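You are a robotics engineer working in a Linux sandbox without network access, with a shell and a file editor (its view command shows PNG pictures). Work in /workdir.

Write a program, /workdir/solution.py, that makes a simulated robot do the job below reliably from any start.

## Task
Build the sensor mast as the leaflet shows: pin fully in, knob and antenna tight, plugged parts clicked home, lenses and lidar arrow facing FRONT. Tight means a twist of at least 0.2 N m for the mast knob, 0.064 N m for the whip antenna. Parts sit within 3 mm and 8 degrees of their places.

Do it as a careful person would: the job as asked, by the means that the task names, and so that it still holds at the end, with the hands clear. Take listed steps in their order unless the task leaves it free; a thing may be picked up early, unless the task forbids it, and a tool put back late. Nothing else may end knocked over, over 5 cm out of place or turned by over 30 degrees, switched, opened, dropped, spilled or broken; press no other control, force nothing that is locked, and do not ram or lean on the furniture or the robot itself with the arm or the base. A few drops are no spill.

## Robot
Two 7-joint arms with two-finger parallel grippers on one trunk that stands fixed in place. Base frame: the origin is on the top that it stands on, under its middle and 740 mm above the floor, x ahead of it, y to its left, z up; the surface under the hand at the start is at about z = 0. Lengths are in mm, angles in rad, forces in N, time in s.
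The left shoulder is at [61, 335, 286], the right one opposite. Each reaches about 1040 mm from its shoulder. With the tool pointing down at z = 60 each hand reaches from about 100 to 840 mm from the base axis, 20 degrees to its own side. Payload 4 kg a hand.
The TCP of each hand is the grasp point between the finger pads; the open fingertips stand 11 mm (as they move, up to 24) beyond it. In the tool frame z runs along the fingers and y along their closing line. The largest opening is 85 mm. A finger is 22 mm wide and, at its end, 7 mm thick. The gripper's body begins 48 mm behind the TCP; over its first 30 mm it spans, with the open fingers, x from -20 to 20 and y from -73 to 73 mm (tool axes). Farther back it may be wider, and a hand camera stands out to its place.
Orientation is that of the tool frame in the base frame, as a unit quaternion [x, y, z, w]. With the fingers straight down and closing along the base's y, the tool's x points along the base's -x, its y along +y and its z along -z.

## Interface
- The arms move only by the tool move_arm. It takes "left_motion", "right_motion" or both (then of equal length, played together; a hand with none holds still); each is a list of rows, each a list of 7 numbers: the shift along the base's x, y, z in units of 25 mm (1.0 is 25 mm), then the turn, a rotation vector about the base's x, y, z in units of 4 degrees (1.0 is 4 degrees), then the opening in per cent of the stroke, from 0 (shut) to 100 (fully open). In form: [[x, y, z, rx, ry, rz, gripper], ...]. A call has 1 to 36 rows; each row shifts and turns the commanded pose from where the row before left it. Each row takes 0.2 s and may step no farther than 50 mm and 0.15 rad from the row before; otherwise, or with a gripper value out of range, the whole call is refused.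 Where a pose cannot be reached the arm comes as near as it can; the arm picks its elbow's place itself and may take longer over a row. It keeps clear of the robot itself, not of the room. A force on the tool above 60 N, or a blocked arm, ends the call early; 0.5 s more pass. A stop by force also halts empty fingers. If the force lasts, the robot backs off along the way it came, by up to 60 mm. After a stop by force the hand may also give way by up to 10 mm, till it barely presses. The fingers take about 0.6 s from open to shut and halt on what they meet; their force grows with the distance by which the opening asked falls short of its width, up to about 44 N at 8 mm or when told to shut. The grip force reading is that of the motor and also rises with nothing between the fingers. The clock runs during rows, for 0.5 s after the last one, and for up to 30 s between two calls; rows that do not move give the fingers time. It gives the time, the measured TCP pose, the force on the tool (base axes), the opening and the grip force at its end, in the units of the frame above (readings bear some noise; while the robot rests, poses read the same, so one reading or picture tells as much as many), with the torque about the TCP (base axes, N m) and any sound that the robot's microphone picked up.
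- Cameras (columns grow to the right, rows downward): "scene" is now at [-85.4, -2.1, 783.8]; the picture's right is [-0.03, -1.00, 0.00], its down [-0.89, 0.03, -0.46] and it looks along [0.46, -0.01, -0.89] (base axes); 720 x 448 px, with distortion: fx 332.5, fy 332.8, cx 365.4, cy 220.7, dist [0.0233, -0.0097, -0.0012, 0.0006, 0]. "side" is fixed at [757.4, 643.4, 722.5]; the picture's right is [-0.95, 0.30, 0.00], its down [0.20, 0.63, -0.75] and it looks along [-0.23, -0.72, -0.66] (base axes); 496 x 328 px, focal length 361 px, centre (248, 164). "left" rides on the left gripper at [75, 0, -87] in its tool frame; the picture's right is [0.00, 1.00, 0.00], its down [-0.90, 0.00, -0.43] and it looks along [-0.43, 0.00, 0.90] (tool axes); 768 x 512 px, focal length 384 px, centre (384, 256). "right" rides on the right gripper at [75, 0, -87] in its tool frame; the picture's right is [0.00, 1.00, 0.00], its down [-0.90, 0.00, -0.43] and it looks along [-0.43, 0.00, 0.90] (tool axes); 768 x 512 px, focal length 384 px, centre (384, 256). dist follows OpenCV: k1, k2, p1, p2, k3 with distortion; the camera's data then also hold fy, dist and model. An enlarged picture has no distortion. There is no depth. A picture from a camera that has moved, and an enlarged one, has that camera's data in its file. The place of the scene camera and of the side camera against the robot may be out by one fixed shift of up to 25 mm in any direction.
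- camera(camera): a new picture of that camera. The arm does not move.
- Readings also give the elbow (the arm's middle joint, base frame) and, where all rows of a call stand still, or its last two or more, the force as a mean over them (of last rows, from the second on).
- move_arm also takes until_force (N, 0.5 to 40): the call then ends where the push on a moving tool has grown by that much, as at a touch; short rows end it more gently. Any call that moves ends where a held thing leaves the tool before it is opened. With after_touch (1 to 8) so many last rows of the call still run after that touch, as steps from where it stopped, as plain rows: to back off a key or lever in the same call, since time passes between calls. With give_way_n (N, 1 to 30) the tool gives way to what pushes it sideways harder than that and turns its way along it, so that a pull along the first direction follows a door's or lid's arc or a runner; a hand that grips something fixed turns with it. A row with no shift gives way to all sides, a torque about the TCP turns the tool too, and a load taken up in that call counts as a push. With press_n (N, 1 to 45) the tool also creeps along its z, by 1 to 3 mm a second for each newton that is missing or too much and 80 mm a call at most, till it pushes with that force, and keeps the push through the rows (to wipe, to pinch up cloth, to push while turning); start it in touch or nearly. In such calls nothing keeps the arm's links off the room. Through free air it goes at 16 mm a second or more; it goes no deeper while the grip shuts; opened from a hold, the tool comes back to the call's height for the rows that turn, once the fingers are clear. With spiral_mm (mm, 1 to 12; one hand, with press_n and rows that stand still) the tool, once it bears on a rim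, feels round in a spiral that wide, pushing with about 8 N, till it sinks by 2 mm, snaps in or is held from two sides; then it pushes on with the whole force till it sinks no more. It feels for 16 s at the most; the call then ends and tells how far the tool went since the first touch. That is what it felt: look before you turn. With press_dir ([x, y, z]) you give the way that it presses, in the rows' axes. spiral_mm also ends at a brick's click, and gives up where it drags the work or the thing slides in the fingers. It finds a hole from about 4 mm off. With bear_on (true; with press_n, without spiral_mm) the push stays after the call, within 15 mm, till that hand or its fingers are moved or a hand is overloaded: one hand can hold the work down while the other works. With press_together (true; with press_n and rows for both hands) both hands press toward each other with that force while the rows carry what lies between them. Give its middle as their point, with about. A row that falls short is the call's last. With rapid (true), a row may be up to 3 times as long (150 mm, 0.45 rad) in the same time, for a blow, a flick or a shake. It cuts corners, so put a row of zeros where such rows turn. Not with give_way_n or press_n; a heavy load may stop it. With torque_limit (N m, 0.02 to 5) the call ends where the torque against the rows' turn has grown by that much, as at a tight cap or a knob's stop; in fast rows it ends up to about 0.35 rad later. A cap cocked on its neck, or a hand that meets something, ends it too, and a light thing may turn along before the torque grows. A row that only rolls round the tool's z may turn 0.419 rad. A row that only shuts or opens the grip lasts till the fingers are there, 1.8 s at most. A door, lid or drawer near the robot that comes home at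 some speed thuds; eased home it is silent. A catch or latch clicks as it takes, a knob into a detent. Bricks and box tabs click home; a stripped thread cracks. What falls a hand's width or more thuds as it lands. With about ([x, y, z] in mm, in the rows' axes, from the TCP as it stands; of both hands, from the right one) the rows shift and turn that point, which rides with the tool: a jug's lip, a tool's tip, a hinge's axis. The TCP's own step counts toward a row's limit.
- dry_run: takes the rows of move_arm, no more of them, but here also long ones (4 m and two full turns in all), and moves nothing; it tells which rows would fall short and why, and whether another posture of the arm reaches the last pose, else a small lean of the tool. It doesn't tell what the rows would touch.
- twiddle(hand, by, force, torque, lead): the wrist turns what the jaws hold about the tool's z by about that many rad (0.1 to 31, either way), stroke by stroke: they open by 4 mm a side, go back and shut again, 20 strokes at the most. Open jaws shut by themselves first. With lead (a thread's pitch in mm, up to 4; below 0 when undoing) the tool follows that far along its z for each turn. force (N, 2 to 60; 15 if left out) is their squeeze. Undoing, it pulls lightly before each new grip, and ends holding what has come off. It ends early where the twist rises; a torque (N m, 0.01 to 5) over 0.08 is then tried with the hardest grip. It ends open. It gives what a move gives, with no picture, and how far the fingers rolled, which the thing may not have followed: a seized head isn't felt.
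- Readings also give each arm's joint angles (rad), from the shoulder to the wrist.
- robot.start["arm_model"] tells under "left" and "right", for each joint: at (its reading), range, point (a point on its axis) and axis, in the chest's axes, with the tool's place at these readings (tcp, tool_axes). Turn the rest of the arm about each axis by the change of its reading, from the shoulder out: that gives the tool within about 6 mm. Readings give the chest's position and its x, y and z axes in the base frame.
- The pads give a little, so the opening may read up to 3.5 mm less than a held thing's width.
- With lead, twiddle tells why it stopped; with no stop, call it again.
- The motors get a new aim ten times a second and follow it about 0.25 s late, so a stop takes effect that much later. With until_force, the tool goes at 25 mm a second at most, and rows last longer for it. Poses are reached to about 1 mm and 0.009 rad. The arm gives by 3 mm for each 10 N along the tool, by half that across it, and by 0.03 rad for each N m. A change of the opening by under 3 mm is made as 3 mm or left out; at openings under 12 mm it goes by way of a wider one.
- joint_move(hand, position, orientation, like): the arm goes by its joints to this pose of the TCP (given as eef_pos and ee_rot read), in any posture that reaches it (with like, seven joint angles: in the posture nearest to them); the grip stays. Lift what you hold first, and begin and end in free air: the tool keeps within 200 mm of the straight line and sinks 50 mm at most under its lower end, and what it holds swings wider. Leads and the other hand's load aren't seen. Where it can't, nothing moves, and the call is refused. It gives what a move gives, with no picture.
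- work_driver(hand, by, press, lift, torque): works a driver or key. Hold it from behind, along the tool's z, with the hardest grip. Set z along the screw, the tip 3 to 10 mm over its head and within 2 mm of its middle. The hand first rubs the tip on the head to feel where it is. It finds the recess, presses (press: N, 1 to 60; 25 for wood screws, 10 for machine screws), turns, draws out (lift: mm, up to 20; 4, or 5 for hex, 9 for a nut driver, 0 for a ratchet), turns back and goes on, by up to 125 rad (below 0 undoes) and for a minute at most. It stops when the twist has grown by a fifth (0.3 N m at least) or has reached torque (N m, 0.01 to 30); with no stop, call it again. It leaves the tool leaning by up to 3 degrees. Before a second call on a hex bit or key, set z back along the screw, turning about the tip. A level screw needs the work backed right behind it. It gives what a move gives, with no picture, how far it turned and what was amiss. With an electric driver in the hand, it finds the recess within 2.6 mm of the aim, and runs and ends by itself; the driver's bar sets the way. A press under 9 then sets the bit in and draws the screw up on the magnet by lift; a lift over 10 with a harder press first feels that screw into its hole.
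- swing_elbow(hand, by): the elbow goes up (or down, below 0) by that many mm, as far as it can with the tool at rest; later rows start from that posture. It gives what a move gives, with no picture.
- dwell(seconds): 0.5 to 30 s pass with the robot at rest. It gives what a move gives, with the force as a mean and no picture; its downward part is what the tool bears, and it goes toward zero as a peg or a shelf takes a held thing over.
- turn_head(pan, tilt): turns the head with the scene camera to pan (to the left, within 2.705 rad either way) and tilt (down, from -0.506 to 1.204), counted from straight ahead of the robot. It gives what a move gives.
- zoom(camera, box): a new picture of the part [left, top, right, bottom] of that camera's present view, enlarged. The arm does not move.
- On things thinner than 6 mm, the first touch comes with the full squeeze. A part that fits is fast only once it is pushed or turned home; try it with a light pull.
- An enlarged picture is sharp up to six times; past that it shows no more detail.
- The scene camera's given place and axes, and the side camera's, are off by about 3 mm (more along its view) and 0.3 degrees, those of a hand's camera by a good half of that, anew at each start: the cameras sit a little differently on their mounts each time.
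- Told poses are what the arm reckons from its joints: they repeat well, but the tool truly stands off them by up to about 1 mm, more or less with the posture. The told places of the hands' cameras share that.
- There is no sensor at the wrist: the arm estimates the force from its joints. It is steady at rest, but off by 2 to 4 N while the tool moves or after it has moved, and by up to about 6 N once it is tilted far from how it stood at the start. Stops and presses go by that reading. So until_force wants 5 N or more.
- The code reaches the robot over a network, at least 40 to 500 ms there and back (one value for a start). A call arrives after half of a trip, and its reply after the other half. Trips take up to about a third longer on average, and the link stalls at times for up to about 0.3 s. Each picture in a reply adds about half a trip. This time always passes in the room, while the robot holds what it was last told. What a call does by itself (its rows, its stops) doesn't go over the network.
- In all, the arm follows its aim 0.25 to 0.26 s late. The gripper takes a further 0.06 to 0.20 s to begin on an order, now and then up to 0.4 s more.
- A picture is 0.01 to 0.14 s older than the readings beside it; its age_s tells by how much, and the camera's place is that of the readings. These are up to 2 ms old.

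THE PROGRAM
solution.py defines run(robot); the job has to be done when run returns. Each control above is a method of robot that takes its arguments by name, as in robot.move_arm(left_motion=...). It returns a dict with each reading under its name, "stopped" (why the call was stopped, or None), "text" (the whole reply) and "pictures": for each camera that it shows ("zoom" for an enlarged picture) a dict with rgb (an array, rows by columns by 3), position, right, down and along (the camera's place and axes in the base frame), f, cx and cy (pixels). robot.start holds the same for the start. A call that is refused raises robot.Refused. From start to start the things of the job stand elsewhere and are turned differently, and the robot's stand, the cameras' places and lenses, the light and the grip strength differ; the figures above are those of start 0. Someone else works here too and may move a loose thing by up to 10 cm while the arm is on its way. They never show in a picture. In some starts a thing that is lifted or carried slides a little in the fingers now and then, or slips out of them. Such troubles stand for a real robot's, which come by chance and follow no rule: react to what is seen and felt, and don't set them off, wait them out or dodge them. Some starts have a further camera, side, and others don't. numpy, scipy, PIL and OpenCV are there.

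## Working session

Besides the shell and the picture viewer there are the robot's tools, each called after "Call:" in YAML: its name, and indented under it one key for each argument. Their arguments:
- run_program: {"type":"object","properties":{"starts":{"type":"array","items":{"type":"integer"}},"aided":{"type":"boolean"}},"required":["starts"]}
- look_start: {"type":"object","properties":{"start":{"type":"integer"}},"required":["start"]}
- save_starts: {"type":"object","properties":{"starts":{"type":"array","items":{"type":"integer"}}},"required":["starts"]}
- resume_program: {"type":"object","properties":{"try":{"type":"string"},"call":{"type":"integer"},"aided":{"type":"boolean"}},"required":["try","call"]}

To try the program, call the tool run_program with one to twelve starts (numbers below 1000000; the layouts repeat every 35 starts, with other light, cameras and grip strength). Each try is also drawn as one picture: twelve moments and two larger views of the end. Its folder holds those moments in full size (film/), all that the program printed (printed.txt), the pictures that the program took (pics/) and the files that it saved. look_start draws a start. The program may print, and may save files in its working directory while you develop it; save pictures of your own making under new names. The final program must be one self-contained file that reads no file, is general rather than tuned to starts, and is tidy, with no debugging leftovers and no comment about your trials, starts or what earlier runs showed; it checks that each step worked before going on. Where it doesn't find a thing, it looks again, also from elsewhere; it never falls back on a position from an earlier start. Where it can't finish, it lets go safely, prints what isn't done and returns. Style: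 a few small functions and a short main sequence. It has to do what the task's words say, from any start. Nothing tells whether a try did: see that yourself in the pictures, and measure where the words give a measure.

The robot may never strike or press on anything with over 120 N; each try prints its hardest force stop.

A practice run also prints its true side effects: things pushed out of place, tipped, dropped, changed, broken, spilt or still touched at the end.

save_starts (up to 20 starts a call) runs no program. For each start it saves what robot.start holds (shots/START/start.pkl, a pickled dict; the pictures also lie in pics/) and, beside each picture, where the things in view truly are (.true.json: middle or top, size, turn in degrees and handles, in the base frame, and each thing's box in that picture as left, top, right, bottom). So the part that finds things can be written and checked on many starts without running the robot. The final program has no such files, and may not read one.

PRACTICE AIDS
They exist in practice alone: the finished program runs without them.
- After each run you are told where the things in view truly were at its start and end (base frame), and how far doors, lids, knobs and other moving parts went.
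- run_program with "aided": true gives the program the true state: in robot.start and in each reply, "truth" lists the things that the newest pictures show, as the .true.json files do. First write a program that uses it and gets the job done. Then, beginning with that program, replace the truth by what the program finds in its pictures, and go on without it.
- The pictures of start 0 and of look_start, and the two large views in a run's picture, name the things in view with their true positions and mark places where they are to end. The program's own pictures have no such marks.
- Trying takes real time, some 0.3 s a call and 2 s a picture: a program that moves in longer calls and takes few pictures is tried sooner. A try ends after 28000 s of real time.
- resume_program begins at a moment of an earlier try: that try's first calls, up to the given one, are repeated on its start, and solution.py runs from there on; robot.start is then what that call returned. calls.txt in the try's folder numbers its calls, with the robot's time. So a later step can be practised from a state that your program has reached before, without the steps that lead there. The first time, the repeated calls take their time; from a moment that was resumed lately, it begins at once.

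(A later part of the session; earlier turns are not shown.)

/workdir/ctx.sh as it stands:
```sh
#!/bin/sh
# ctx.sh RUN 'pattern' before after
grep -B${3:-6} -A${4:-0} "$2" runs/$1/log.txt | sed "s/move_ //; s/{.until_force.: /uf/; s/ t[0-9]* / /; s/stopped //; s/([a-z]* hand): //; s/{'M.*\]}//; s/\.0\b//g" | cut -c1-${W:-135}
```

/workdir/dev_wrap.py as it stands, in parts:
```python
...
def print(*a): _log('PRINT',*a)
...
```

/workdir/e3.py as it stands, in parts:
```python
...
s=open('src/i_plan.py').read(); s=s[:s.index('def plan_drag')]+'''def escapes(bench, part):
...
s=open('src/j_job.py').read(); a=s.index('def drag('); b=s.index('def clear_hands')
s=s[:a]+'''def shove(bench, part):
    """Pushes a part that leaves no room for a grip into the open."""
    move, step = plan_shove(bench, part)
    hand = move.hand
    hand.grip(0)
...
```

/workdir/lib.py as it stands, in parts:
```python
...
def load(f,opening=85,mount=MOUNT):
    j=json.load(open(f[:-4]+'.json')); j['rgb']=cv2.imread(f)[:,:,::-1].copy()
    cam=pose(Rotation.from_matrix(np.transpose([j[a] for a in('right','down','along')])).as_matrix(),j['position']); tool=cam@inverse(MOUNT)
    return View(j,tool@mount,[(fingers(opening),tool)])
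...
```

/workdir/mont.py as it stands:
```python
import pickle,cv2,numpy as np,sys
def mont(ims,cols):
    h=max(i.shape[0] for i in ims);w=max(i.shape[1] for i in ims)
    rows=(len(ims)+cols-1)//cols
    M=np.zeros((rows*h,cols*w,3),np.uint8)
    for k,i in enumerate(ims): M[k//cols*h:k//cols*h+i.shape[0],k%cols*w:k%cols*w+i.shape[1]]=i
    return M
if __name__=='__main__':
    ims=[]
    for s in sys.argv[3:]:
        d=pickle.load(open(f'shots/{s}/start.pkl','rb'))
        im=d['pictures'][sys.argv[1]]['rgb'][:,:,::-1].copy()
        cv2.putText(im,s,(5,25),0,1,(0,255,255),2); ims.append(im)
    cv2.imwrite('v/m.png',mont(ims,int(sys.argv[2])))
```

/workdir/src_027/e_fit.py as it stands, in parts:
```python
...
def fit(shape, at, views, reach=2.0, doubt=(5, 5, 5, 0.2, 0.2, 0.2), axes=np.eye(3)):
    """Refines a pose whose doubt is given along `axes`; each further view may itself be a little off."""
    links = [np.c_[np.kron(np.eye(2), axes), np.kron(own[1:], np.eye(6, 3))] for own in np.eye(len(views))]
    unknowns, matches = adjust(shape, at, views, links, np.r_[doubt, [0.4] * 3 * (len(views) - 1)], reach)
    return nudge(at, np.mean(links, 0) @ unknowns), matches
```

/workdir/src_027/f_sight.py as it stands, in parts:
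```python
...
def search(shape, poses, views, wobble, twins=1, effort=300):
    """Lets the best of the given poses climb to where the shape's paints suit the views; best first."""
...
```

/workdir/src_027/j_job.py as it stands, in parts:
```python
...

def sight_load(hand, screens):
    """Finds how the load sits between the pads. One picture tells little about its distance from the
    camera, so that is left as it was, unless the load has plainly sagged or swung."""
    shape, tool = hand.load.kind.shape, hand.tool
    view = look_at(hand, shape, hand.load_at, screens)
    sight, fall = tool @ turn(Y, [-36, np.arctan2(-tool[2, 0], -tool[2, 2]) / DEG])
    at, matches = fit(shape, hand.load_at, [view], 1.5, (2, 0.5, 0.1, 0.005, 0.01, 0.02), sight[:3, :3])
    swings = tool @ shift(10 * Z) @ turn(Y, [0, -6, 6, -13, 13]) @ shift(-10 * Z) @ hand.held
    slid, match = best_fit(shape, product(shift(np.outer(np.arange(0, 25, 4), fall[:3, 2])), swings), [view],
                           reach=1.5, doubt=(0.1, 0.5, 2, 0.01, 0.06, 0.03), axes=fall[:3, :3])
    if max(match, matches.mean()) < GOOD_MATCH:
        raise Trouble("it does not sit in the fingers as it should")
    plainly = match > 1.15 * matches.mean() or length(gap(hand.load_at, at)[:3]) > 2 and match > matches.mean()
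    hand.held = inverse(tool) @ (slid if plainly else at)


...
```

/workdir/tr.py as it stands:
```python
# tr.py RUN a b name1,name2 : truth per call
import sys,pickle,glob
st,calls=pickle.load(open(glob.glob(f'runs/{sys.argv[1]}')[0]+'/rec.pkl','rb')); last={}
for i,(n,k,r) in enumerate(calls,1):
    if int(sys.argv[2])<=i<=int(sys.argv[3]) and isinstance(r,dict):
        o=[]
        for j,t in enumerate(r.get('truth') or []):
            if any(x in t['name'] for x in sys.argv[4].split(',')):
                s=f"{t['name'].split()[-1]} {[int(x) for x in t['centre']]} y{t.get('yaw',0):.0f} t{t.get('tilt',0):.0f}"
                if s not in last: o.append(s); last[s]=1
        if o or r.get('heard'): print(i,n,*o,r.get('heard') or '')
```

```bash
cd /workdir && export OMP_NUM_THREADS=1; python - <<'EOF'
import glob,pickle,collections,cv2
from mont import mont
C=collections.Counter()
for f in glob.glob('runs/02[2-7]_*/rec.pkl'):
    try: calls=pickle.load(open(f,'rb'))[1]
    except Exception: continue
    for n,k,r in calls:
        if isinstance(r,dict) and r.get('heard'): C[n,'press_n' in k,r['heard']]+=1
print(C)
I=pickle.load(open('runs/027_start78/ims.pkl','rb'))
cv2.imwrite('v/m.png',mont([cv2.resize(cv2.imdecode(I[i],1),(440,440)) for i in (138,140,141)],3))
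EOF
grep -h "sight_load" runs/02[3-7]_*/log.txt | awk 'NR%2==1{a=$0;m=substr($4,2)} NR%2==0{if (substr($4,2)>1.15*m) {print a; print $0}}' | sed 's/mid.*tilt//; s/sight_load//' | cut -c1-100 | paste - - | cut -c1-190
```

```text
Counter({('move_arm', True, 'snap'): 264, ('joint_move', False, 'thud'): 11, ('move_arm', False, 'snap'): 1})
   fit74  beacon m0.67 n217 d [0.0 -0.2 0.0] [0.4 -0.0 -0.0]  [90]	   fit75  beacon m0.79 n1 d [-0.1 -0.0 1.0] [0.0 3.1 0.1]  [87]
   fit145  camera m0.50 n236 d [-0.3 1.6 -0.9] [0.6 0.2 0.1]  [1]	   fit146  camera m0.71 n1 d [0.1 -0.1 4.5] [0.4 0.6 -0.1]  [1]
   fit16  mast m0.55 n234 d [0.9 0.9 -0.7] [0.0 0.0 0.2]  [0]	   fit17  mast m0.65 n1 d [0.1 -0.2 4.6] [0.2 0.3 0.1]  [0]
   fit123  lamp m0.54 n219 d [-0.2 0.1 0.0] [0.1 0.4 -0.0]  [90]	   fit124  lamp m0.65 n1 d [-1.4 -0.0 2.1] [-0.5 -1.2 -0.7]  [90]
   fit108  lidar m0.60 n354 d [0.3 -0.4 -0.7] [-0.3 -0.1 -0.3]  [0]	   fit109  lidar m0.72 n1 d [-0.0 0.1 1.1] [-0.1 -0.0 4.6]  [0]
   fit139  lamp m0.62 n182 d [-0.0 -1.9 0.8] [-1.9 0.0 -0.3]  [2]	   fit140  lamp m0.75 n1 d [2.3 0.1 -1.0] [-0.2 3.3 0.5]  [3]
   fit107  lamp m0.64 n195 d [-0.0 0.0 -0.3] [-0.3 0.2 0.2]  [1]	   fit108  lamp m0.76 n1 d [-2.6 -0.0 1.5] [0.4 -0.4 -0.2]  [2]
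   fit116  lamp m0.54 n220 d [-0.6 0.1 0.5] [0.6 -1.5 0.5]  [90]	   fit117  lamp m0.66 n1 d [-1.1 -0.1 0.2] [0.6 3.1 -0.7]  [90]
   fit95  receiver m0.63 n208 d [0.1 -0.4 -0.1] [0.9 0.0 -0.1]  [89]	   fit96  receiver m0.86 n1 d [-0.1 0.0 2.7] [0.0 0.9 0.0]  [89]
   fit95  lamp m0.45 n196 d [0.6 0.6 -0.4] [0.4 0.5 1.2]  [91]	   fit96  lamp m0.57 n1 d [1.8 -0.3 0.7] [0.0 -4.8 0.7]  [90]
   fit97  lamp m0.61 n195 d [-0.2 0.2 -0.7] [-0.5 0.2 0.2]  [1]	   fit98  lamp m0.71 n1 d [-2.9 0.0 2.2] [0.4 -0.8 -0.0]  [2]
   fit121  lamp m0.51 n195 d [-0.2 0.1 -0.6] [-0.1 -0.2 -0.0]  [2]	   fit122  lamp m0.79 n1 d [-2.9 -0.0 2.0] [0.4 -0.6 0.1]  [2]
   fit102  lamp m0.63 n198 d [0.0 0.2 -0.0] [0.6 0.5 -0.0]  [2]	   fit103  lamp m0.76 n1 d [-2.4 0.0 0.3] [-0.2 0.4 0.7]  [2]
   fit36  deck m0.42 n265 d [-2.6 1.4 -3.0] [-0.3 0.7 0.4]  [1]	   fit37  deck m0.72 n1 d [-0.2 0.2 6.7] [-1.0 -0.7 -0.1]  [1]
   fit65  lidar m0.58 n350 d [0.4 0.2 -0.6] [0.2 0.1 0.6]  [1]	   fit66  lidar m0.78 n1 d [-0.1 -0.0 1.5] [0.0 -0.1 -1.9]  [0]
   fit106  lamp m0.53 n220 d [0.2 -0.0 0.1] [-0.4 1.0 -0.6]  [90]	   fit107  lamp m0.61 n1 d [-1.5 -0.2 1.2] [-0.1 -1.5 0.6]  [90]
   fit16  mast m0.30 n234 d [2.3 -0.5 -1.1] [-0.6 -1.9 -1.1]  [2]	   fit17  mast m0.65 n1 d [7.2 0.8 18.5] [-0.6 5.7 0.9]  [6]
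   fit130  lamp m0.67 n168 d [0.2 0.1 -0.0] [0.1 0.2 0.1]  [90]	   fit131  lamp m0.80 n1 d [-1.5 0.1 1.6] [0.3 -1.2 0.5]  [90]
   fit109  lamp m0.59 n196 d [0.5 0.4 -0.1] [0.5 -1.9 -0.1]  [3]	   fit110  lamp m0.71 n1 d [-2.8 0.8 0.3] [-1.1 -2.6 -1.6]  [4]
   fit66  antenna m0.52 n187 d [-0.5 0.8 -0.7] [-0.6 -0.8 -0.2]  [1]	   fit67  antenna m0.61 n1 d [-0.0 0.2 2.9] [-0.2 0.4 -0.3]  [1]
   fit168  camera m0.54 n236 d [1.9 -0.3 -2.8] [-0.1 0.5 0.1]  [1]	   fit169  camera m0.68 n1 d [-2.3 0.0 5.0] [-0.3 -1.7 0.1]  [2]
   fit110  lamp m0.59 n168 d [-0.1 -0.0 -0.1] [0.1 0.2 0.3]  [90]	   fit111  lamp m0.74 n1 d [-1.5 0.0 1.7] [0.4 -1.1 0.2]  [90]
   fit96  lamp m0.50 n222 d [-0.7 0.0 -1.6] [-0.7 1.2 0.3]  [91]	   fit97  lamp m0.68 n1 d [-0.0 -0.2 2.9] [-0.7 3.5 0.7]  [89]
   fit212  lamp m0.28 n195 d [-0.0 0.1 -0.9] [-0.3 -1.2 -0.1]  [3]	   fit213  lamp m0.76 n1 d [-0.0 -0.2 4.2] [0.4 2.5 1.1]  [2]
   fit115  lamp m0.36 n199 d [0.1 -0.1 0.2] [-1.0 1.0 0.3]  [1]	   fit116  lamp m0.78 n1 d [-2.8 -0.1 5.0] [0.7 -0.9 -0.5]  [2]
   fit140  lamp m0.57 n203 d [0.1 -0.9 0.2] [-1.6 -0.2 -0.2]  [0]	   fit141  lamp m0.75 n1 d [5.7 0.0 1.6] [-0.0 10.8 0.4]  [9]
   fit36  deck m0.49 n241 d [0.4 -0.2 -0.4] [0.2 1.9 0.4]  [2]	   fit37  deck m0.77 n1 d [-0.1 -0.3 3.2] [0.3 0.4 0.0]  [0]
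   fit72  lidar m0.52 n331 d [-0.5 -0.1 -0.1] [-0.4 0.4 2.1]  [0]	   fit73  lidar m0.72 n1 d [-0.2 -0.0 1.3] [-0.1 0.0 -3.9]  [0]
   fit113  lamp m0.58 n186 d [-0.1 -0.0 -0.0] [0.0 -0.1 0.1]  [90]	   fit114  lamp m0.76 n1 d [-1.0 0.0 2.2] [0.6 1.8 0.0]  [89]
   fit119  deck m0.41 n250 d [1.0 -1.2 -0.6] [0.4 2.9 1.0]  [3]	   fit120  deck m0.76 n1 d [0.0 -0.2 6.0] [0.6 0.9 -0.1]  [1]
   fit182  receiver m0.26 n246 d [-0.6 0.2 -0.6] [0.3 -0.2 -0.3]  [2]	   fit183  receiver m0.71 n1 d [-0.1 -0.1 8.0] [0.1 3.9 0.2]  [3]
   fit113  lamp m0.53 n151 d [-0.0 -0.0 -0.5] [-0.2 -0.1 -0.0]  [1]	   fit114  lamp m0.77 n1 d [-2.4 -0.0 0.8] [0.3 0.2 0.3]  [1]
   fit124  lamp m0.50 n221 d [0.5 -0.5 0.7] [-0.4 -0.6 -0.2]  [90]	   fit125  lamp m0.65 n1 d [-2.2 -0.2 1.0] [0.2 -4.5 0.3]  [90]
   fit47  deck m0.48 n263 d [-1.8 1.0 -2.3] [-0.5 0.4 0.3]  [1]	   fit48  deck m0.74 n1 d [0.0 -0.0 4.3] [-0.2 -0.5 -0.2]  [1]
   fit97  receiver m0.49 n263 d [-1.8 -1.1 -1.1] [0.2 0.1 -0.5]  [2]	   fit98  receiver m0.72 n1 d [0.1 -0.2 7.6] [0.4 0.3 0.1]  [2]
   fit117  lamp m0.51 n220 d [-0.2 0.3 0.1] [-0.3 -0.9 -0.4]  [89]	   fit118  lamp m0.63 n1 d [-2.4 -0.1 1.9] [-0.4 -1.4 -1.1]  [89]
```

View /workdir/v/m.png

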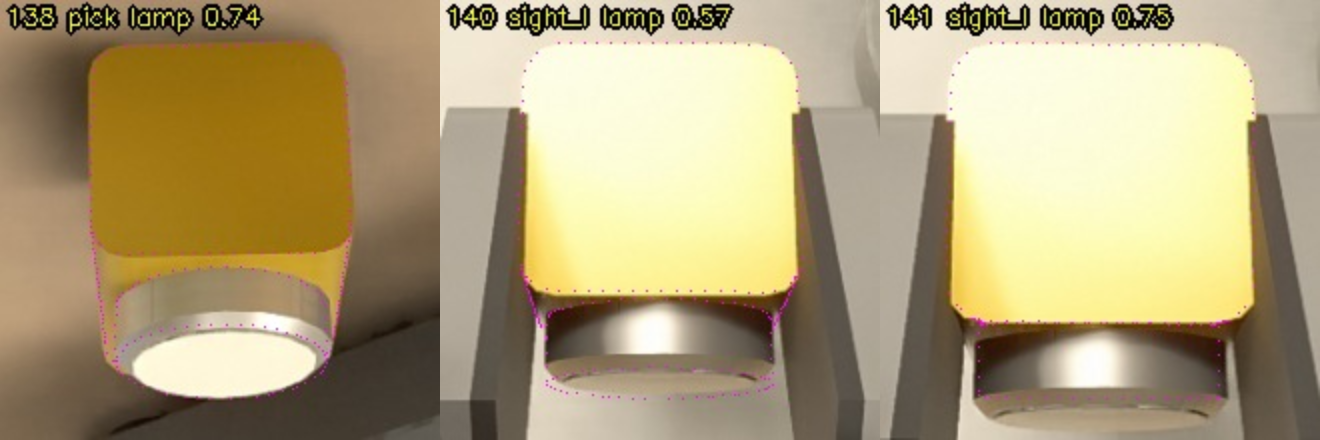

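```bash
cd /workdir && export OMP_NUM_THREADS=1; cat > t31.py <<'EOF'
import re,glob,pickle,numpy as np,sys
np.set_printoptions(precision=1,suppress=True,linewidth=200)
P=r'fit(\d+) sight_load (\w+) m(\S+) n\d+ d \[(.*?)\] \[(.*?)\] mid \[(.*?)\] tilt \[(\d+)'
A=lambda s:np.array(s.split(),float); S={}
for f in sorted(glob.glob(f'runs/{sys.argv[1]}/log.txt')):
    try: calls=pickle.load(open(f[:-7]+'rec.pkl','rb'))[1]
    except Exception: continue
    n=0; prev=None
    for l in open(f):
        m=re.match(r'\s+#(\d+)',l)
        if m: n=int(m[1]); prev=None
        m=re.search(P,l)
        if m and prev:
            T=[t for t in calls[n-1][2].get('truth') or [] if t['name'].endswith(m[2])]
            if not T: continue
            t=min(T,key=lambda t:np.linalg.norm(t['centre']-A(m[6]))); e1,e2=(A(x[6])-t['centre'] for x in(prev,m))
            pl=float(m[3])>1.15*float(prev[3]) or np.linalg.norm(A(prev[4]))>2 and float(m[3])>float(prev[3])
            S.setdefault(m[2],[]).append((pl,np.linalg.norm(e1[:2]),np.linalg.norm(e2[:2])))
            if pl and t.get('tilt',0)<45: print(f[5:-8],m[1],m[2],prev[3],m[3],'e1',e1,prev[7],'e2',e2,m[7],'true tilt',t.get('tilt'))
        elif m: prev=m
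for k,v in S.items(): v=np.array(v); print(k,len(v),int(v[:,0].sum()),'unslid e1,e2',np.median(v[v[:,0]==0,1:],0),v[v[:,0]==0,1:].max(0))
EOF
python t31.py '02[3-7]_*'; cat grab.py
```

```text
023_start46 146 camera 0.50 0.71 e1 [-0.3  1.6  2.6] 1 e2 [ 0.2  0.  -1.1] 1 true tilt 2
023_start49 17 mast 0.55 0.65 e1 [1.5 0.  2.2] 0 e2 [ 0.4 -1.  -1.7] 0 true tilt 1
023_start56 109 lidar 0.60 0.72 e1 [ 0.3 -0.4  0.8] 0 e2 [ 0.  -0.1  0.4] 0 true tilt 1
023_start56 140 lamp 0.62 0.75 e1 [0.5 0.4 0.1] 2 e2 [0.4 0.3 0.3] 3 true tilt 3
023_start57 108 lamp 0.64 0.76 e1 [-0.6  0.3  1. ] 1 e2 [ 1.2 -1.5 -0.2] 2 true tilt 2
023_start61 104 lamp 0.74 0.81 e1 [ 0.8  0.1 -0.3] 1 e2 [ 1.  -0.1 -0.4] 2 true tilt 1
023_start64 98 lamp 0.61 0.71 e1 [0.  0.2 0. ] 1 e2 [ 2.2 -1.9 -1.4] 2 true tilt 1
023_start64 122 lamp 0.51 0.79 e1 [-0.2  2.8  0.7] 2 e2 [ 2.   0.8 -0.8] 2 true tilt 1
023_start65 103 lamp 0.63 0.76 e1 [-0.3 -0.2 -0.2] 2 e2 [ 2.1 -0.3 -0.5] 2 true tilt 2
023_start67 37 deck 0.42 0.72 e1 [-3.1  1.3  4.3] 1 e2 [-0.2  0.   0.2] 1 true tilt 1
023_start67 66 lidar 0.58 0.78 e1 [ 0.7 -0.1  1.3] 1 e2 [ 0.2 -0.3  0.5] 0 true tilt 0
023_start67 114 lamp 0.63 0.71 e1 [-0.6  0.4 -0.2] 2 e2 [-0.7  0.5  0.8] 3 true tilt 3
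026_start73 17 mast 0.30 0.65 e1 [-1.9  0.8 15.6] 2 e2 [-0.6  0.5 -2.1] 6 true tilt 4
026_start75 110 lamp 0.59 0.71 e1 [ 0.1 -0.6  0.6] 3 e2 [ 1.9 -2.1  0.4] 4 true tilt 4
026_start78 67 antenna 0.52 0.61 e1 [-1.2  1.7  1.3] 1 e2 [ 0.1  0.4 -0.8] 1 true tilt 0
026_start78 169 camera 0.54 0.68 e1 [2.  0.4 0.6] 1 e2 [-1.9  0.8 -1.6] 2 true tilt 1
027_start59 213 lamp 0.28 0.76 e1 [-0.4 -0.9  3.8] 3 e2 [-0.2 -1.5  0.4] 2 true tilt 1
027_start78 116 lamp 0.36 0.78 e1 [-1.8  0.6  4.8] 1 e2 [ 0.6  0.7 -0.4] 2 true tilt 1
027_start78 141 lamp 0.57 0.75 e1 [-0.4  1.1  0.6] 0 e2 [-0.5 -2.1 -1.8] 9 true tilt 2
027_start85 37 deck 0.49 0.77 e1 [ 1.1 -0.4  2.9] 2 e2 [0.7 0.1 0.1] 0 true tilt 0
027_start85 73 lidar 0.52 0.72 e1 [0.4 0.3 1.9] 0 e2 [0.7 0.1 0.7] 0 true tilt 0
027_start86 120 deck 0.41 0.76 e1 [ 1.  -1.9  5.1] 3 e2 [ 0.  -0.5 -0.4] 1 true tilt 1
027_start86 183 receiver 0.26 0.71 e1 [-0.1 -0.3  7.3] 2 e2 [ 0.9 -0.3 -0.1] 3 true tilt 3
027_start87 114 lamp 0.53 0.77 e1 [0.  0.7 0. ] 1 e2 [ 0.1 -1.8 -0.3] 1 true tilt 1
027_start92 48 deck 0.48 0.74 e1 [-1.1  0.8  2. ] 1 e2 [ 0.7 -0.2 -0.2] 1 true tilt 1
027_start92 98 receiver 0.49 0.72 e1 [-2.1 -0.9  5.7] 2 e2 [-0.2 -0.2 -0.8] 2 true tilt 2
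027_start92 109 lamp 0.76 0.79 e1 [-0.3 -0.8  0.6] 1 e2 [ 0.1 -1.2  0.5] 1 true tilt 1
mast 37 2 unslid e1,e2 [0.6 0.6] [2.2 2.2]
pin 36 0 unslid e1,e2 [0.7 0.8] [1.8 1.7]
deck 36 4 unslid e1,e2 [0.5 0.5] [1.3 1.4]
knob 41 0 unslid e1,e2 [0.5 0.5] [1.7 2.1]
antenna 35 1 unslid e1,e2 [0.5 0.6] [1.6 2. ]
lidar 37 3 unslid e1,e2 [0.6 0.6] [1.4 1.5]
beacon 53 1 unslid e1,e2 [0.7 0.7] [1.8 1.9]
receiver 36 3 unslid e1,e2 [0.6 0.6] [1.4 1.5]
lamp 121 23 unslid e1,e2 [0.7 0.8] [1.7 4. ]
camera 76 2 unslid e1,e2 [0.7 0.7] [2.4 2.6]
# grab.py RUNGLOB : replays runs with their own code, saving (who,kind,at,views,extra) of recognise/pick/sight_load/check_seated to RUN/grab.pkl
import sys,os,glob,pickle,numpy as np,cv2,replay
for d in sorted(glob.glob('/workdir/runs/'+sys.argv[1])):
    if os.path.exists(d+'/grab.pkl'): continue
    open(d+'/grab.pkl','wb').close(); os.makedirs(d+'/re',exist_ok=True); os.chdir(d+'/re'); g={'__name__':'__main__'}; exec(compile(open(d+'/solution.py').read(),'s','exec'),g); R=replay.Replay(d); out=[]
    def pack(v):
        return dict(png=cv2.imencode('.png',v.rgb)[1],f=v.focal,c=v.centre+.5,camera=v.camera,screens=[(g['_name'](s) if g['_name'](s)!='?' else round(v.hand.width),a) for s,a in v.screens])
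    def truth(): return next(c[2]['truth'] for c in R.calls[R.i-1::-1] if isinstance(c[2],dict) and c[2].get('truth')) if 'truth' in R.start else []
    def wrap(f):
        def h(shape,at,views,*a,**k):
            o=f(shape,at,views,*a,**k); fr=sys._getframe(1); who=fr.f_code.co_name
            if who in('inspect','pick','sight_load','check_seated','sight_host') and not(who=='sight_load' and np.ndim(at)==3):
                out.append(dict(who=who,name=g['_name'](getattr(shape,'shape',shape)),at=at,out=o[0],views=[pack(v) for v in views],call=R.i,truth=truth(),tool=views[-1].hand.tool))
            return o
        return h
    for n in('fit','best_fit','recognise'): g[n]=wrap(g[n])
    g['run'](R); pickle.dump(out,open(d+'/grab.pkl','wb')); print(d,R.i,len(R.calls),flush=True)
```

```bash
cd /workdir && export OMP_NUM_THREADS=1; ls runs/*/grab.pkl | tr '\n' ' ' | sed 's/runs\///g; s/\/grab.pkl//g'; (for r in 023_start57 023_start64 027_start78; do python grab.py $r; done > g1.out 2>&1 &) ; (for r in 023_start65 026_start75 027_start87; do python grab.py $r; done > g2.out 2>&1 &); echo; W=150 ./ctx.sh 027_start59 'lidar: it is not to be found' 120 0 | grep -E "STOCK|inspect|PRINT|TRUTH" | sed 's/STOCK \([0-9]*\).*\(lidar[^]]*\]\|lidar NONE\).*/STOCK \1 \2/'; python tr.py 027_start59 200 335 lidar; grep -A70 "#353\b" runs/027_start89/log.txt | head -0; grep -E "PLAN lamp|inspect lamp" runs/027_start89/log.txt | cut -c1-130
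```

```text
017_start1 017_start13 017_start20 017_start27 017_start31 017_start34 017_start4 017_start8 018_start0 018_start10 018_start12 018_start14 018_start3 018_start5 018_start6 018_start7 018_start8 018_start9 022_start50 022_start51 022_start52 022_start53 022_start54 022_start56 022_start57 022_start58 022_start59 022_start60 022_start61 022_start63 023_start37 023_start41 023_start46 023_start49 023_start56 
   fit78 inspect lidar m0.76 n1 d [-1.4 -0.9 0.5] [1 1.1 -2] mid [389.4 198.7 36.1] tilt [22]
    TRUTH mast lidar [286 132 24] 108 89
PRINT lidar: it slipped out of the fingers
    TRUTH mast lidar [284 147 24] 108 91
STOCK 4 lidar[631 254 25]
   fit89 inspect lidar m0.14 n1 d [-2.3 -0.8 4.1] [134 -72.1 -28.2] mid [628.8 255.3 26.7] tilt [106]
STOCK 4 lidar[531 -390 -15]
   fit99 inspect lidar m0.17 n1 d [-27.5 -18.9 63.1] [67.7 -76.8 -9.8] mid [520.2 -392.1 35] tilt [154]
STOCK 4 lidar NONE
STOCK 10 lidar[638 250 23]
   fit115 inspect lidar m0.18 n1 d [-2.2 3.2 -2.9] [72.8 -45.6 7.5] mid [635.3 253.3 22.4] tilt [90]
STOCK 4 lidar NONE
STOCK 10 lidar[524 -388 20]
   fit131 inspect lidar m0.17 n1 d [-18.2 25.6 4.4] [94.8 59.1 -79.8] mid [515.5 -382.7 20.8] tilt [109]
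PRINT lidar: it is not to be found
200 joint_move lidar [390, 199, 36] y-115 t22 
205 move_arm lidar [390, 199, 81] y-115 t22 
206 joint_move lidar [286, 132, 24] y108 t89 
207 joint_move lidar [284, 147, 24] y108 t91 
310 move_arm lidar [284, 147, 69] y108 t91 
311 joint_move lidar [312, 148, 25] y104 t180 
332 move_arm lidar [312, 148, 69] y104 t180 
333 joint_move lidar [312, 148, 172] y104 t180 
334 joint_move lidar [415, -26, 172] y122 t176 
335 joint_move lidar [520, -199, 172] y144 t179 
   fit103 inspect lamp m0.74 n1 d [-0.4 -1.0 -1.4] [-2.1 7.0 -0.4] mid [711.4 -136.1 22.2] tilt [90]
PLAN lamp cost 6.6 right ASIDE w 35.5 tilts 10 10 tip [-4 -1 10] cpu 5.6
   fit110 inspect lamp m0.77 n1 d [-0.1 0.1 -0.1] [0.4 0.0 0.4] mid [672.0 -162.0 22.1] tilt [90]
PLAN lamp cost 3.6 right  w 25.0 tilts 40 50 tip [-0 -2 17] cpu 1.1
   fit120 inspect lamp m0.77 n1 d [-0.2 0.6 -1.5] [-9.7 7.1 2.6] mid [472.5 217.9 21.5] tilt [90]
PLAN lamp cost 7.8 left ASIDE w 25.0 tilts 10 10 tip [-4 -2 16] cpu 5.3
   fit127 inspect lamp m0.80 n1 d [-0.1 0.0 -0.0] [0.2 0.6 -0.1] mid [565.4 71.4 21.4] tilt [90]
PLAN lamp cost 7.6 left ASIDE w 25.0 tilts 10 10 tip [-4 -2 16] cpu 3.5
   fit134 inspect lamp m0.78 n1 d [-0.3 -0.2 -0.5] [-0.0 -0.7 -0.2] mid [565.7 70.3 21.0] tilt [90]
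PLAN lamp cost 8.0 left ASIDE w 35.5 tilts 10 10 tip [-4 -1 10] cpu 3.6
   fit141 inspect lamp m0.74 n1 d [0.8 0.4 0.5] [-0.1 -0.8 -0.2] mid [565.5 71.7 21.5] tilt [90]
PLAN lamp cost 8.1 left ASIDE w 35.5 tilts 9 10 tip [-4 -1 10] cpu 3.6
   fit148 inspect lamp m0.76 n1 d [-0.0 -0.1 -0.5] [0.1 -0.4 0.6] mid [565.7 70.9 21.2] tilt [90]
PLAN lamp cost 8.3 left  w 25.0 tilts 60 30 tip [2 -2 21] cpu 3.2
```

```bash
cd /workdir && export OMP_NUM_THREADS=1; cat g1.out g2.out; python t7.py 027_start89 12 2>&1 | cut -c1-200; ls runs/027_start59/pics | grep png | awk -F_ '$1>=235 && $1<=300' | tr '\n' ' '
```

```text
/workdir/runs/023_start57 424 424
lamp [   0.24 -105.36   19.36] up in part [ 1.   -0.01 -0.  ]
  left 8.4 w25.0 bite 2.5 tilt 60/30 tight 0.4/0.2 strain [0.46 0.  ] toolz in part [-0.5   0.   -0.87]
     start right 4 w25.0(-10,0,-.2)1.7 w35.5(-10,-.2,.0)1.8 w25.0(-10,0,0)1.8 w35.5(-10,0,.0)5.3
     start left 10 w25.0(-10,0,-.2)1.0 w25.0(-.9,0,-.3)1.0 w35.5(-10,-.2,.0)1.1 w25.0(-.9,0,-.5)1.1 w25.0(-.8,0,-.6)1.3 w25.0(-10,0,0)1.6 w35.5(-.9,-.3,.0)1.9
     end right 16 w22.0(0,-.2,-1.0).1 w22.0(0,0,-1.0).2 w25.0(0,0,-1.0).2 w25.0(-.2,0,-1.0).2 w25.0(.2,0,-1.0).2 w22.0(0,.2,-1.0).3 w25.0(-.3,0,-.9).3
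     end left 15 w25.0(-.2,0,-1.0).1 w22.0(0,0,-1.0).2 w25.0(0,0,-1.0).2 w25.0(-.3,0,-.9).2 w22.0(0,.2,-1.0).3 w22.0(0,-.2,-1.0).3 w22.0(0,.3,-.9).4
  left 7.6 w25.0 bite 0.45 tilt 10/10 tight 0.3/0.0 strain [0.1  0.11] toolz in part [-0.98  0.   -0.17]
235_zoom.png 240_zoom.png 247_left.png 249_left.png 252_right.png 254_right.png 258_zoom.png 260_zoom.png 262_left.png 264_left.png 267_right.png 269_right.png 271_zoom.png 273_zoom.png 276_right.png 278_right.png 281_left.png 283_left.png 285_left.png 287_left.png 289_left.png 291_left.png 294_right.png 297_right.png 300_zoom.png 
```

```bash
cd /workdir && python -c "
import cv2
from mont import mont
p='runs/027_start59/pics/'
cv2.imwrite('v/m.png',mont([cv2.resize(cv2.imread(p+n+'.png'),(640,427)) for n in ('247_left','249_left')],2))"
```

```text
(no output)
```

View /workdir/v/m.png

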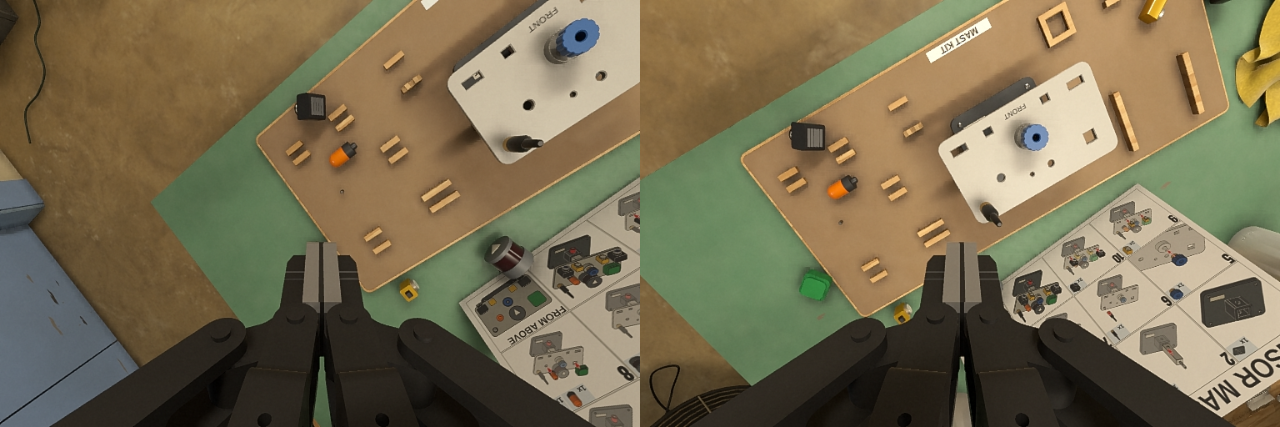

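```bash
cd /workdir && export OMP_NUM_THREADS=1; python - <<'EOF'
import glob,pickle,numpy as np
o=[]
for f in sorted(glob.glob('runs/02[67]_*/plans.pkl')):
    S=pickle.load(open(f,'rb')); o.append(f"{f[5:-10].replace('start','')} kit {S[0][0][2,3]:.1f}/{S[-1][0][2,3]:.1f} leaf {S[-1][1][2,3]:.1f} foot {S[0][2][0][1][2,3]:.1f}/{S[-1][2][0][1][2,3]:.1f}")
for i in range(0,len(o),3): print(' | '.join(o[i:i+3]))
EOF
cat g1.out g2.out
```

```text
026_59 kit 1.2/1.1 leaf 0.9 foot -0.9/-0.7 | 026_70 kit 0.9/-0.0 leaf 0.8 foot -1.7/-0.4 | 026_71 kit 0.3/0.1 leaf 1.5 foot -1.3/-1.0
026_73 kit 0.2/0.2 leaf 0.1 foot -1.1/-0.1 | 026_74 kit 1.3/0.5 leaf 0.1 foot -0.6/0.6 | 026_75 kit 0.5/0.5 leaf 0.4 foot -1.4/-0.5
026_77 kit 1.1/0.5 leaf 1.2 foot -0.8/0.8 | 026_78 kit 1.1/0.6 leaf -0.0 foot -2.1/-0.1 | 026_79 kit 0.6/1.0 leaf 0.5 foot -1.9/0.3
026_80 kit 0.4/0.4 leaf 0.1 foot -2.5/-1.6 | 026_82 kit 2.1/1.7 leaf 0.8 foot -0.7/-0.4 | 026_83 kit 0.1/0.1 leaf 0.4 foot -1.5/-1.2
027_59 kit 1.1/0.5 leaf 0.6 foot -0.8/-2.0 | 027_70 kit 0.9/0.1 leaf 1.3 foot -2.0/-1.0 | 027_78 kit 0.9/0.7 leaf 0.1 foot -2.4/-2.2
027_84 kit 0.4/0.4 leaf 0.5 foot -1.7/-1.1 | 027_85 kit 0.8/1.3 leaf 0.7 foot -2.6/-0.8 | 027_86 kit 1.0/1.1 leaf 1.9 foot -1.9/0.0
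027_87 kit 0.1/0.1 leaf 0.8 foot -1.0/-1.7 | 027_88 kit 0.4/1.2 leaf 0.8 foot -2.2/0.2 | 027_89 kit 1.4/2.1 leaf 1.8 foot -1.5/-1.1
027_90 kit -0.3/-0.3 leaf 1.0 foot -1.0/-0.6 | 027_91 kit 0.5/0.5 leaf 0.1 foot -0.5/-0.6 | 027_92 kit 0.9/1.5 leaf 0.9 foot -1.0/-0.7
/workdir/runs/023_start57 424 424
/workdir/runs/023_start64 428 428
/workdir/runs/023_start65 462 462
/workdir/runs/026_start75 493 493
```

```bash
cd /workdir && export OMP_NUM_THREADS=1; python - <<'EOF'
import re,glob,numpy as np
S={}
for f in sorted(glob.glob('runs/02[2-7]_*/log.txt')):
    snap=False
    for l in open(f):
        if l.startswith('PLAN'): snap=False
        if 'snap' in l: snap=True
        m=re.search(r'check_seated (\w+) m(\S+) n1 d \[(.*?)\]',l)
        if m and float(m[2])>.3: S.setdefault((m[1],snap),[]).append(float(m[3].split()[2]))
for k,v in sorted(S.items()): print(k,len(v),np.percentile(v,[0,10,50,90,100]).round(1))
EOF
cat src/b_shape.py | sed -n 1,133p
```

```text
('antenna', False) 46 [0.5 1.1 1.7 2.1 2.3]
('beacon', False) 19 [-0.7 -0.3  1.1  1.7  2.4]
('beacon', True) 27 [-1.8 -1.2  0.   0.8  1.7]
('camera', False) 67 [-0.3 -0.1  0.7  1.4  2. ]
('camera', True) 18 [-1.6 -1.3 -0.2  0.4  0.7]
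('deck', False) 47 [-1.2 -0.2  0.5  1.4  2. ]
('knob', False) 47 [0.3 0.9 1.5 2.1 2.5]
('lamp', False) 31 [-0.1  0.8  1.4  1.8  2.2]
('lamp', True) 58 [-0.7 -0.1  0.2  0.6  2.5]
('lidar', False) 46 [-0.9  0.5  0.9  1.2  1.5]
('mast', False) 47 [0.3 1.1 1.7 2.1 3.2]
('pin', False) 47 [-0.2  0.3  0.7  1.3  1.8]
('receiver', False) 41 [-0.1  1.   1.6  2.2  2.6]
('receiver', True) 4 [0.1 0.3 1.  1.1 1.1]
# ------------------------------------------------------------------ shapes

def ring(z, half_x, half_y=None, radius=0):
    """The outline of a rounded rectangle at height z, or of a circle where one size is given."""
    steps = np.linspace(0, 90, 7 if half_y is None else 5 if radius else 1)
    if half_y is None:
        half_y = radius = half_x
    angles = np.add.outer([0, 90, 180, 270], steps).ravel() * DEG
    corners = np.repeat([[1, 1], [-1, 1], [-1, -1], [1, -1]], len(steps), 0) * [half_x - radius, half_y - radius]
    return np.c_[corners + radius * np.c_[np.cos(angles), np.sin(angles)], np.full(len(angles), z)]


def solid(paint, *rings, at=np.eye(4)):
    """A convex piece that spans the given rings."""
    return paint, ConvexHull(carry(at, np.vstack([ring(*sizes) for sizes in rings])))


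def prism(paint, low, high, *sizes, at=np.eye(4)):
    return solid(paint, (low, *sizes), (high, *sizes), at=at)


def mouth(at, *sizes):
    """The rim of a hole, as edges: start, end and the normals on their two sides."""
    rim = carry(at, ring(0, *sizes))
    return np.stack(np.broadcast_arrays(rim, np.roll(rim, -1, 0), at[:3, 2], at[:3, 2]), 1)


def hull_edges(hull):
    face, corner = np.nonzero(hull.neighbors > np.arange(hull.nsimplex)[:, None])
    ends = [hull.points[hull.simplices[face, (corner + k) % 3]] for k in (1, 2)]
    edges = np.stack([*ends, hull.equations[face, :3], hull.equations[hull.neighbors[face, corner], :3]], 1)
    return edges[length(edges[:, 2] - edges[:, 3]) > 0.01]


def edge_samples(edges, spacing):
    """Points spread evenly along edges, each with its edge's direction and two normals."""
    run = np.r_[0, np.cumsum(length(edges[:, 1] - edges[:, 0]))]
    where = np.interp(np.arange(0.1, run[-1], spacing), run, np.arange(len(run)))
    start, end, left, right = np.swapaxes(edges[where.astype(int)], 0, 1)
    return np.stack([start + (end - start) * (where % 1)[:, None], unit(end - start), left, right], 1)


def hull_skin(hull, spacing):
    """Points spread evenly over a convex piece, with their normals."""
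    a, b, c = np.swapaxes(hull.points[hull.simplices], 0, 1)
    area = np.cumsum(length(np.cross(b - a, c - a))) / 2
    index = np.arange(max(4, int(area[-1] / spacing ** 2))) + 0.5
    face = np.searchsorted(area, index / len(index) * area[-1])
    u, v = np.sqrt(index * 0.7549 % 1)[:, None], (index * 0.5698 % 1)[:, None]
    return a[face] * (1 - u) + b[face] * u * (1 - v) + c[face] * u * v, hull.equations[face, :3]


class Shape:
    """Convex pieces and hole mouths, with sample points on their skin and along their edges."""

    def __init__(self, solids, mouths=(), spacing=2.5):
        self.pieces = [(np.unique(hull.equations.round(5), axis=0), hull.min_bound, hull.max_bound)
                       for _, hull in solids]
        self.corners = np.vstack([hull.points for _, hull in solids])
        self.middle = (self.corners.min(0) + self.corners.max(0)) / 2
        self.radius = length(self.corners - self.middle).max()
        self.solids, self.spacing = solids, spacing

        skins = [hull_skin(hull, spacing) for _, hull in solids]
        paints = np.concatenate([[paint] * len(points) for (paint, _), (points, _) in zip(solids, skins)])
        points, normals = (np.vstack(column) for column in zip(*skins))
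        outside = self.distance(points + 0.05 * normals) > 0
        self.skin, self.normals, self.paints = points[outside], normals[outside], paints[outside]

        creases = edge_samples(np.vstack([hull_edges(hull) for _, hull in solids]), spacing / 2)
        self.edges = np.vstack([creases[self.distance(creases[:, 0]) > -0.05]]
                               + [edge_samples(rims, spacing / 3) for rims in mouths])
        self.sunk = np.maximum(0, -self.distance(self.edges[:, 0]))

    def distance(self, points, within=40):
        """About how far points lie outside the shape: negative inside it, and `within` at the most."""
        out = np.full(len(points), float(within))
        index = np.flatnonzero(between(points, self.corners.min(0) - within, self.corners.max(0) + within))
        points = points[index]
        for faces, low, high in self.pieces:
            near = between(points, low - within, high + within)
            if near.any():
                by_faces = (faces[:, :3] @ points[near].T + faces[:, 3:]).max(0)
                by_box = length(points[near] - np.clip(points[near], low, high))
                by_both = np.where(by_box > 0, np.maximum(by_faces, by_box), by_faces)
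                out[index[near]] = np.minimum(out[index[near]], by_both)
        return out

    def hides(self, eye, points):
        """Which points the shape hides from the eye; a piece never hides what lies within it."""
        hidden = np.zeros(len(points), bool)
        for faces, _, _ in self.pieces:
            here, there = faces[:, :3] @ points.T + faces[:, 3:] + 0.03, faces[:, :3] @ eye[:, None] + faces[:, 3:]
            crossing = here / (here - there + 1e-12)
            enters = np.where(here > 0, np.where(there < 0, crossing, 2), 0).max(0)
            leaves = np.where((here <= 0) & (there > 0), crossing, 1).min(0)
            hidden |= (enters > 0) & (enters < leaves)
        return hidden

    def edges_seen(self, eye):
        """Points and directions of the outline, the creases and the rims that an eye sees."""
        points, along, left, right = np.swapaxes(self.edges, 0, 1)
        sight = unit(eye - points)
        a, b, bend = np.sum(sight * left, 1), np.sum(sight * right, 1), np.sum(left * right, 1)
        seen = np.flatnonzero((a * b < 0) | (np.maximum(a, b) > 0.15) & ((bend < 0.8) | (bend > 0.99999)))
        seen = seen[~self.hides(eye, points[seen] + 1.5 * self.sunk[seen, None] * left[seen])]
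        return points[seen], along[seen]

    @cached_property
    def rough(self):
        return Shape(self.solids, spacing=2 * self.spacing)

    @cached_property
    def lies(self):
        """The ways in which the shape can rest on a level top, with its middle over the origin."""
        faces = ConvexHull(self.corners - self.middle).equations
        faces = faces[np.argsort(-faces[:, 3])]
        faces = faces[~np.triu(faces[:, :3] @ faces[:, :3].T > 0.97, 1).any(0)]
        spins = [Rotation.align_vectors([-Z], [face[:3]])[0].as_matrix() for face in faces]
        return pose(spins, -faces[:, 3:] * Z) @ shift(-self.middle)

    @cached_property
    def uncovered(self):
        eyes = self.middle + (250 + 2 * self.radius) * DIRECTIONS
        return np.array([~self.hides(eye, self.skin) | (self.normals @ (eye - self.middle) < 0) for eye in eyes])

    def skin_seen(self, eyes):
        """The solid angle under which each eye sees each skin point."""
        sights = unit(eyes - self.middle)
        spread = sights * np.square(self.spacing / length(eyes - self.middle))[:, None]
        return np.maximum(0, np.float32(spread @ self.normals.T)) * self.uncovered[np.argmax(sights @ DIRECTIONS.T, 1)]
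```

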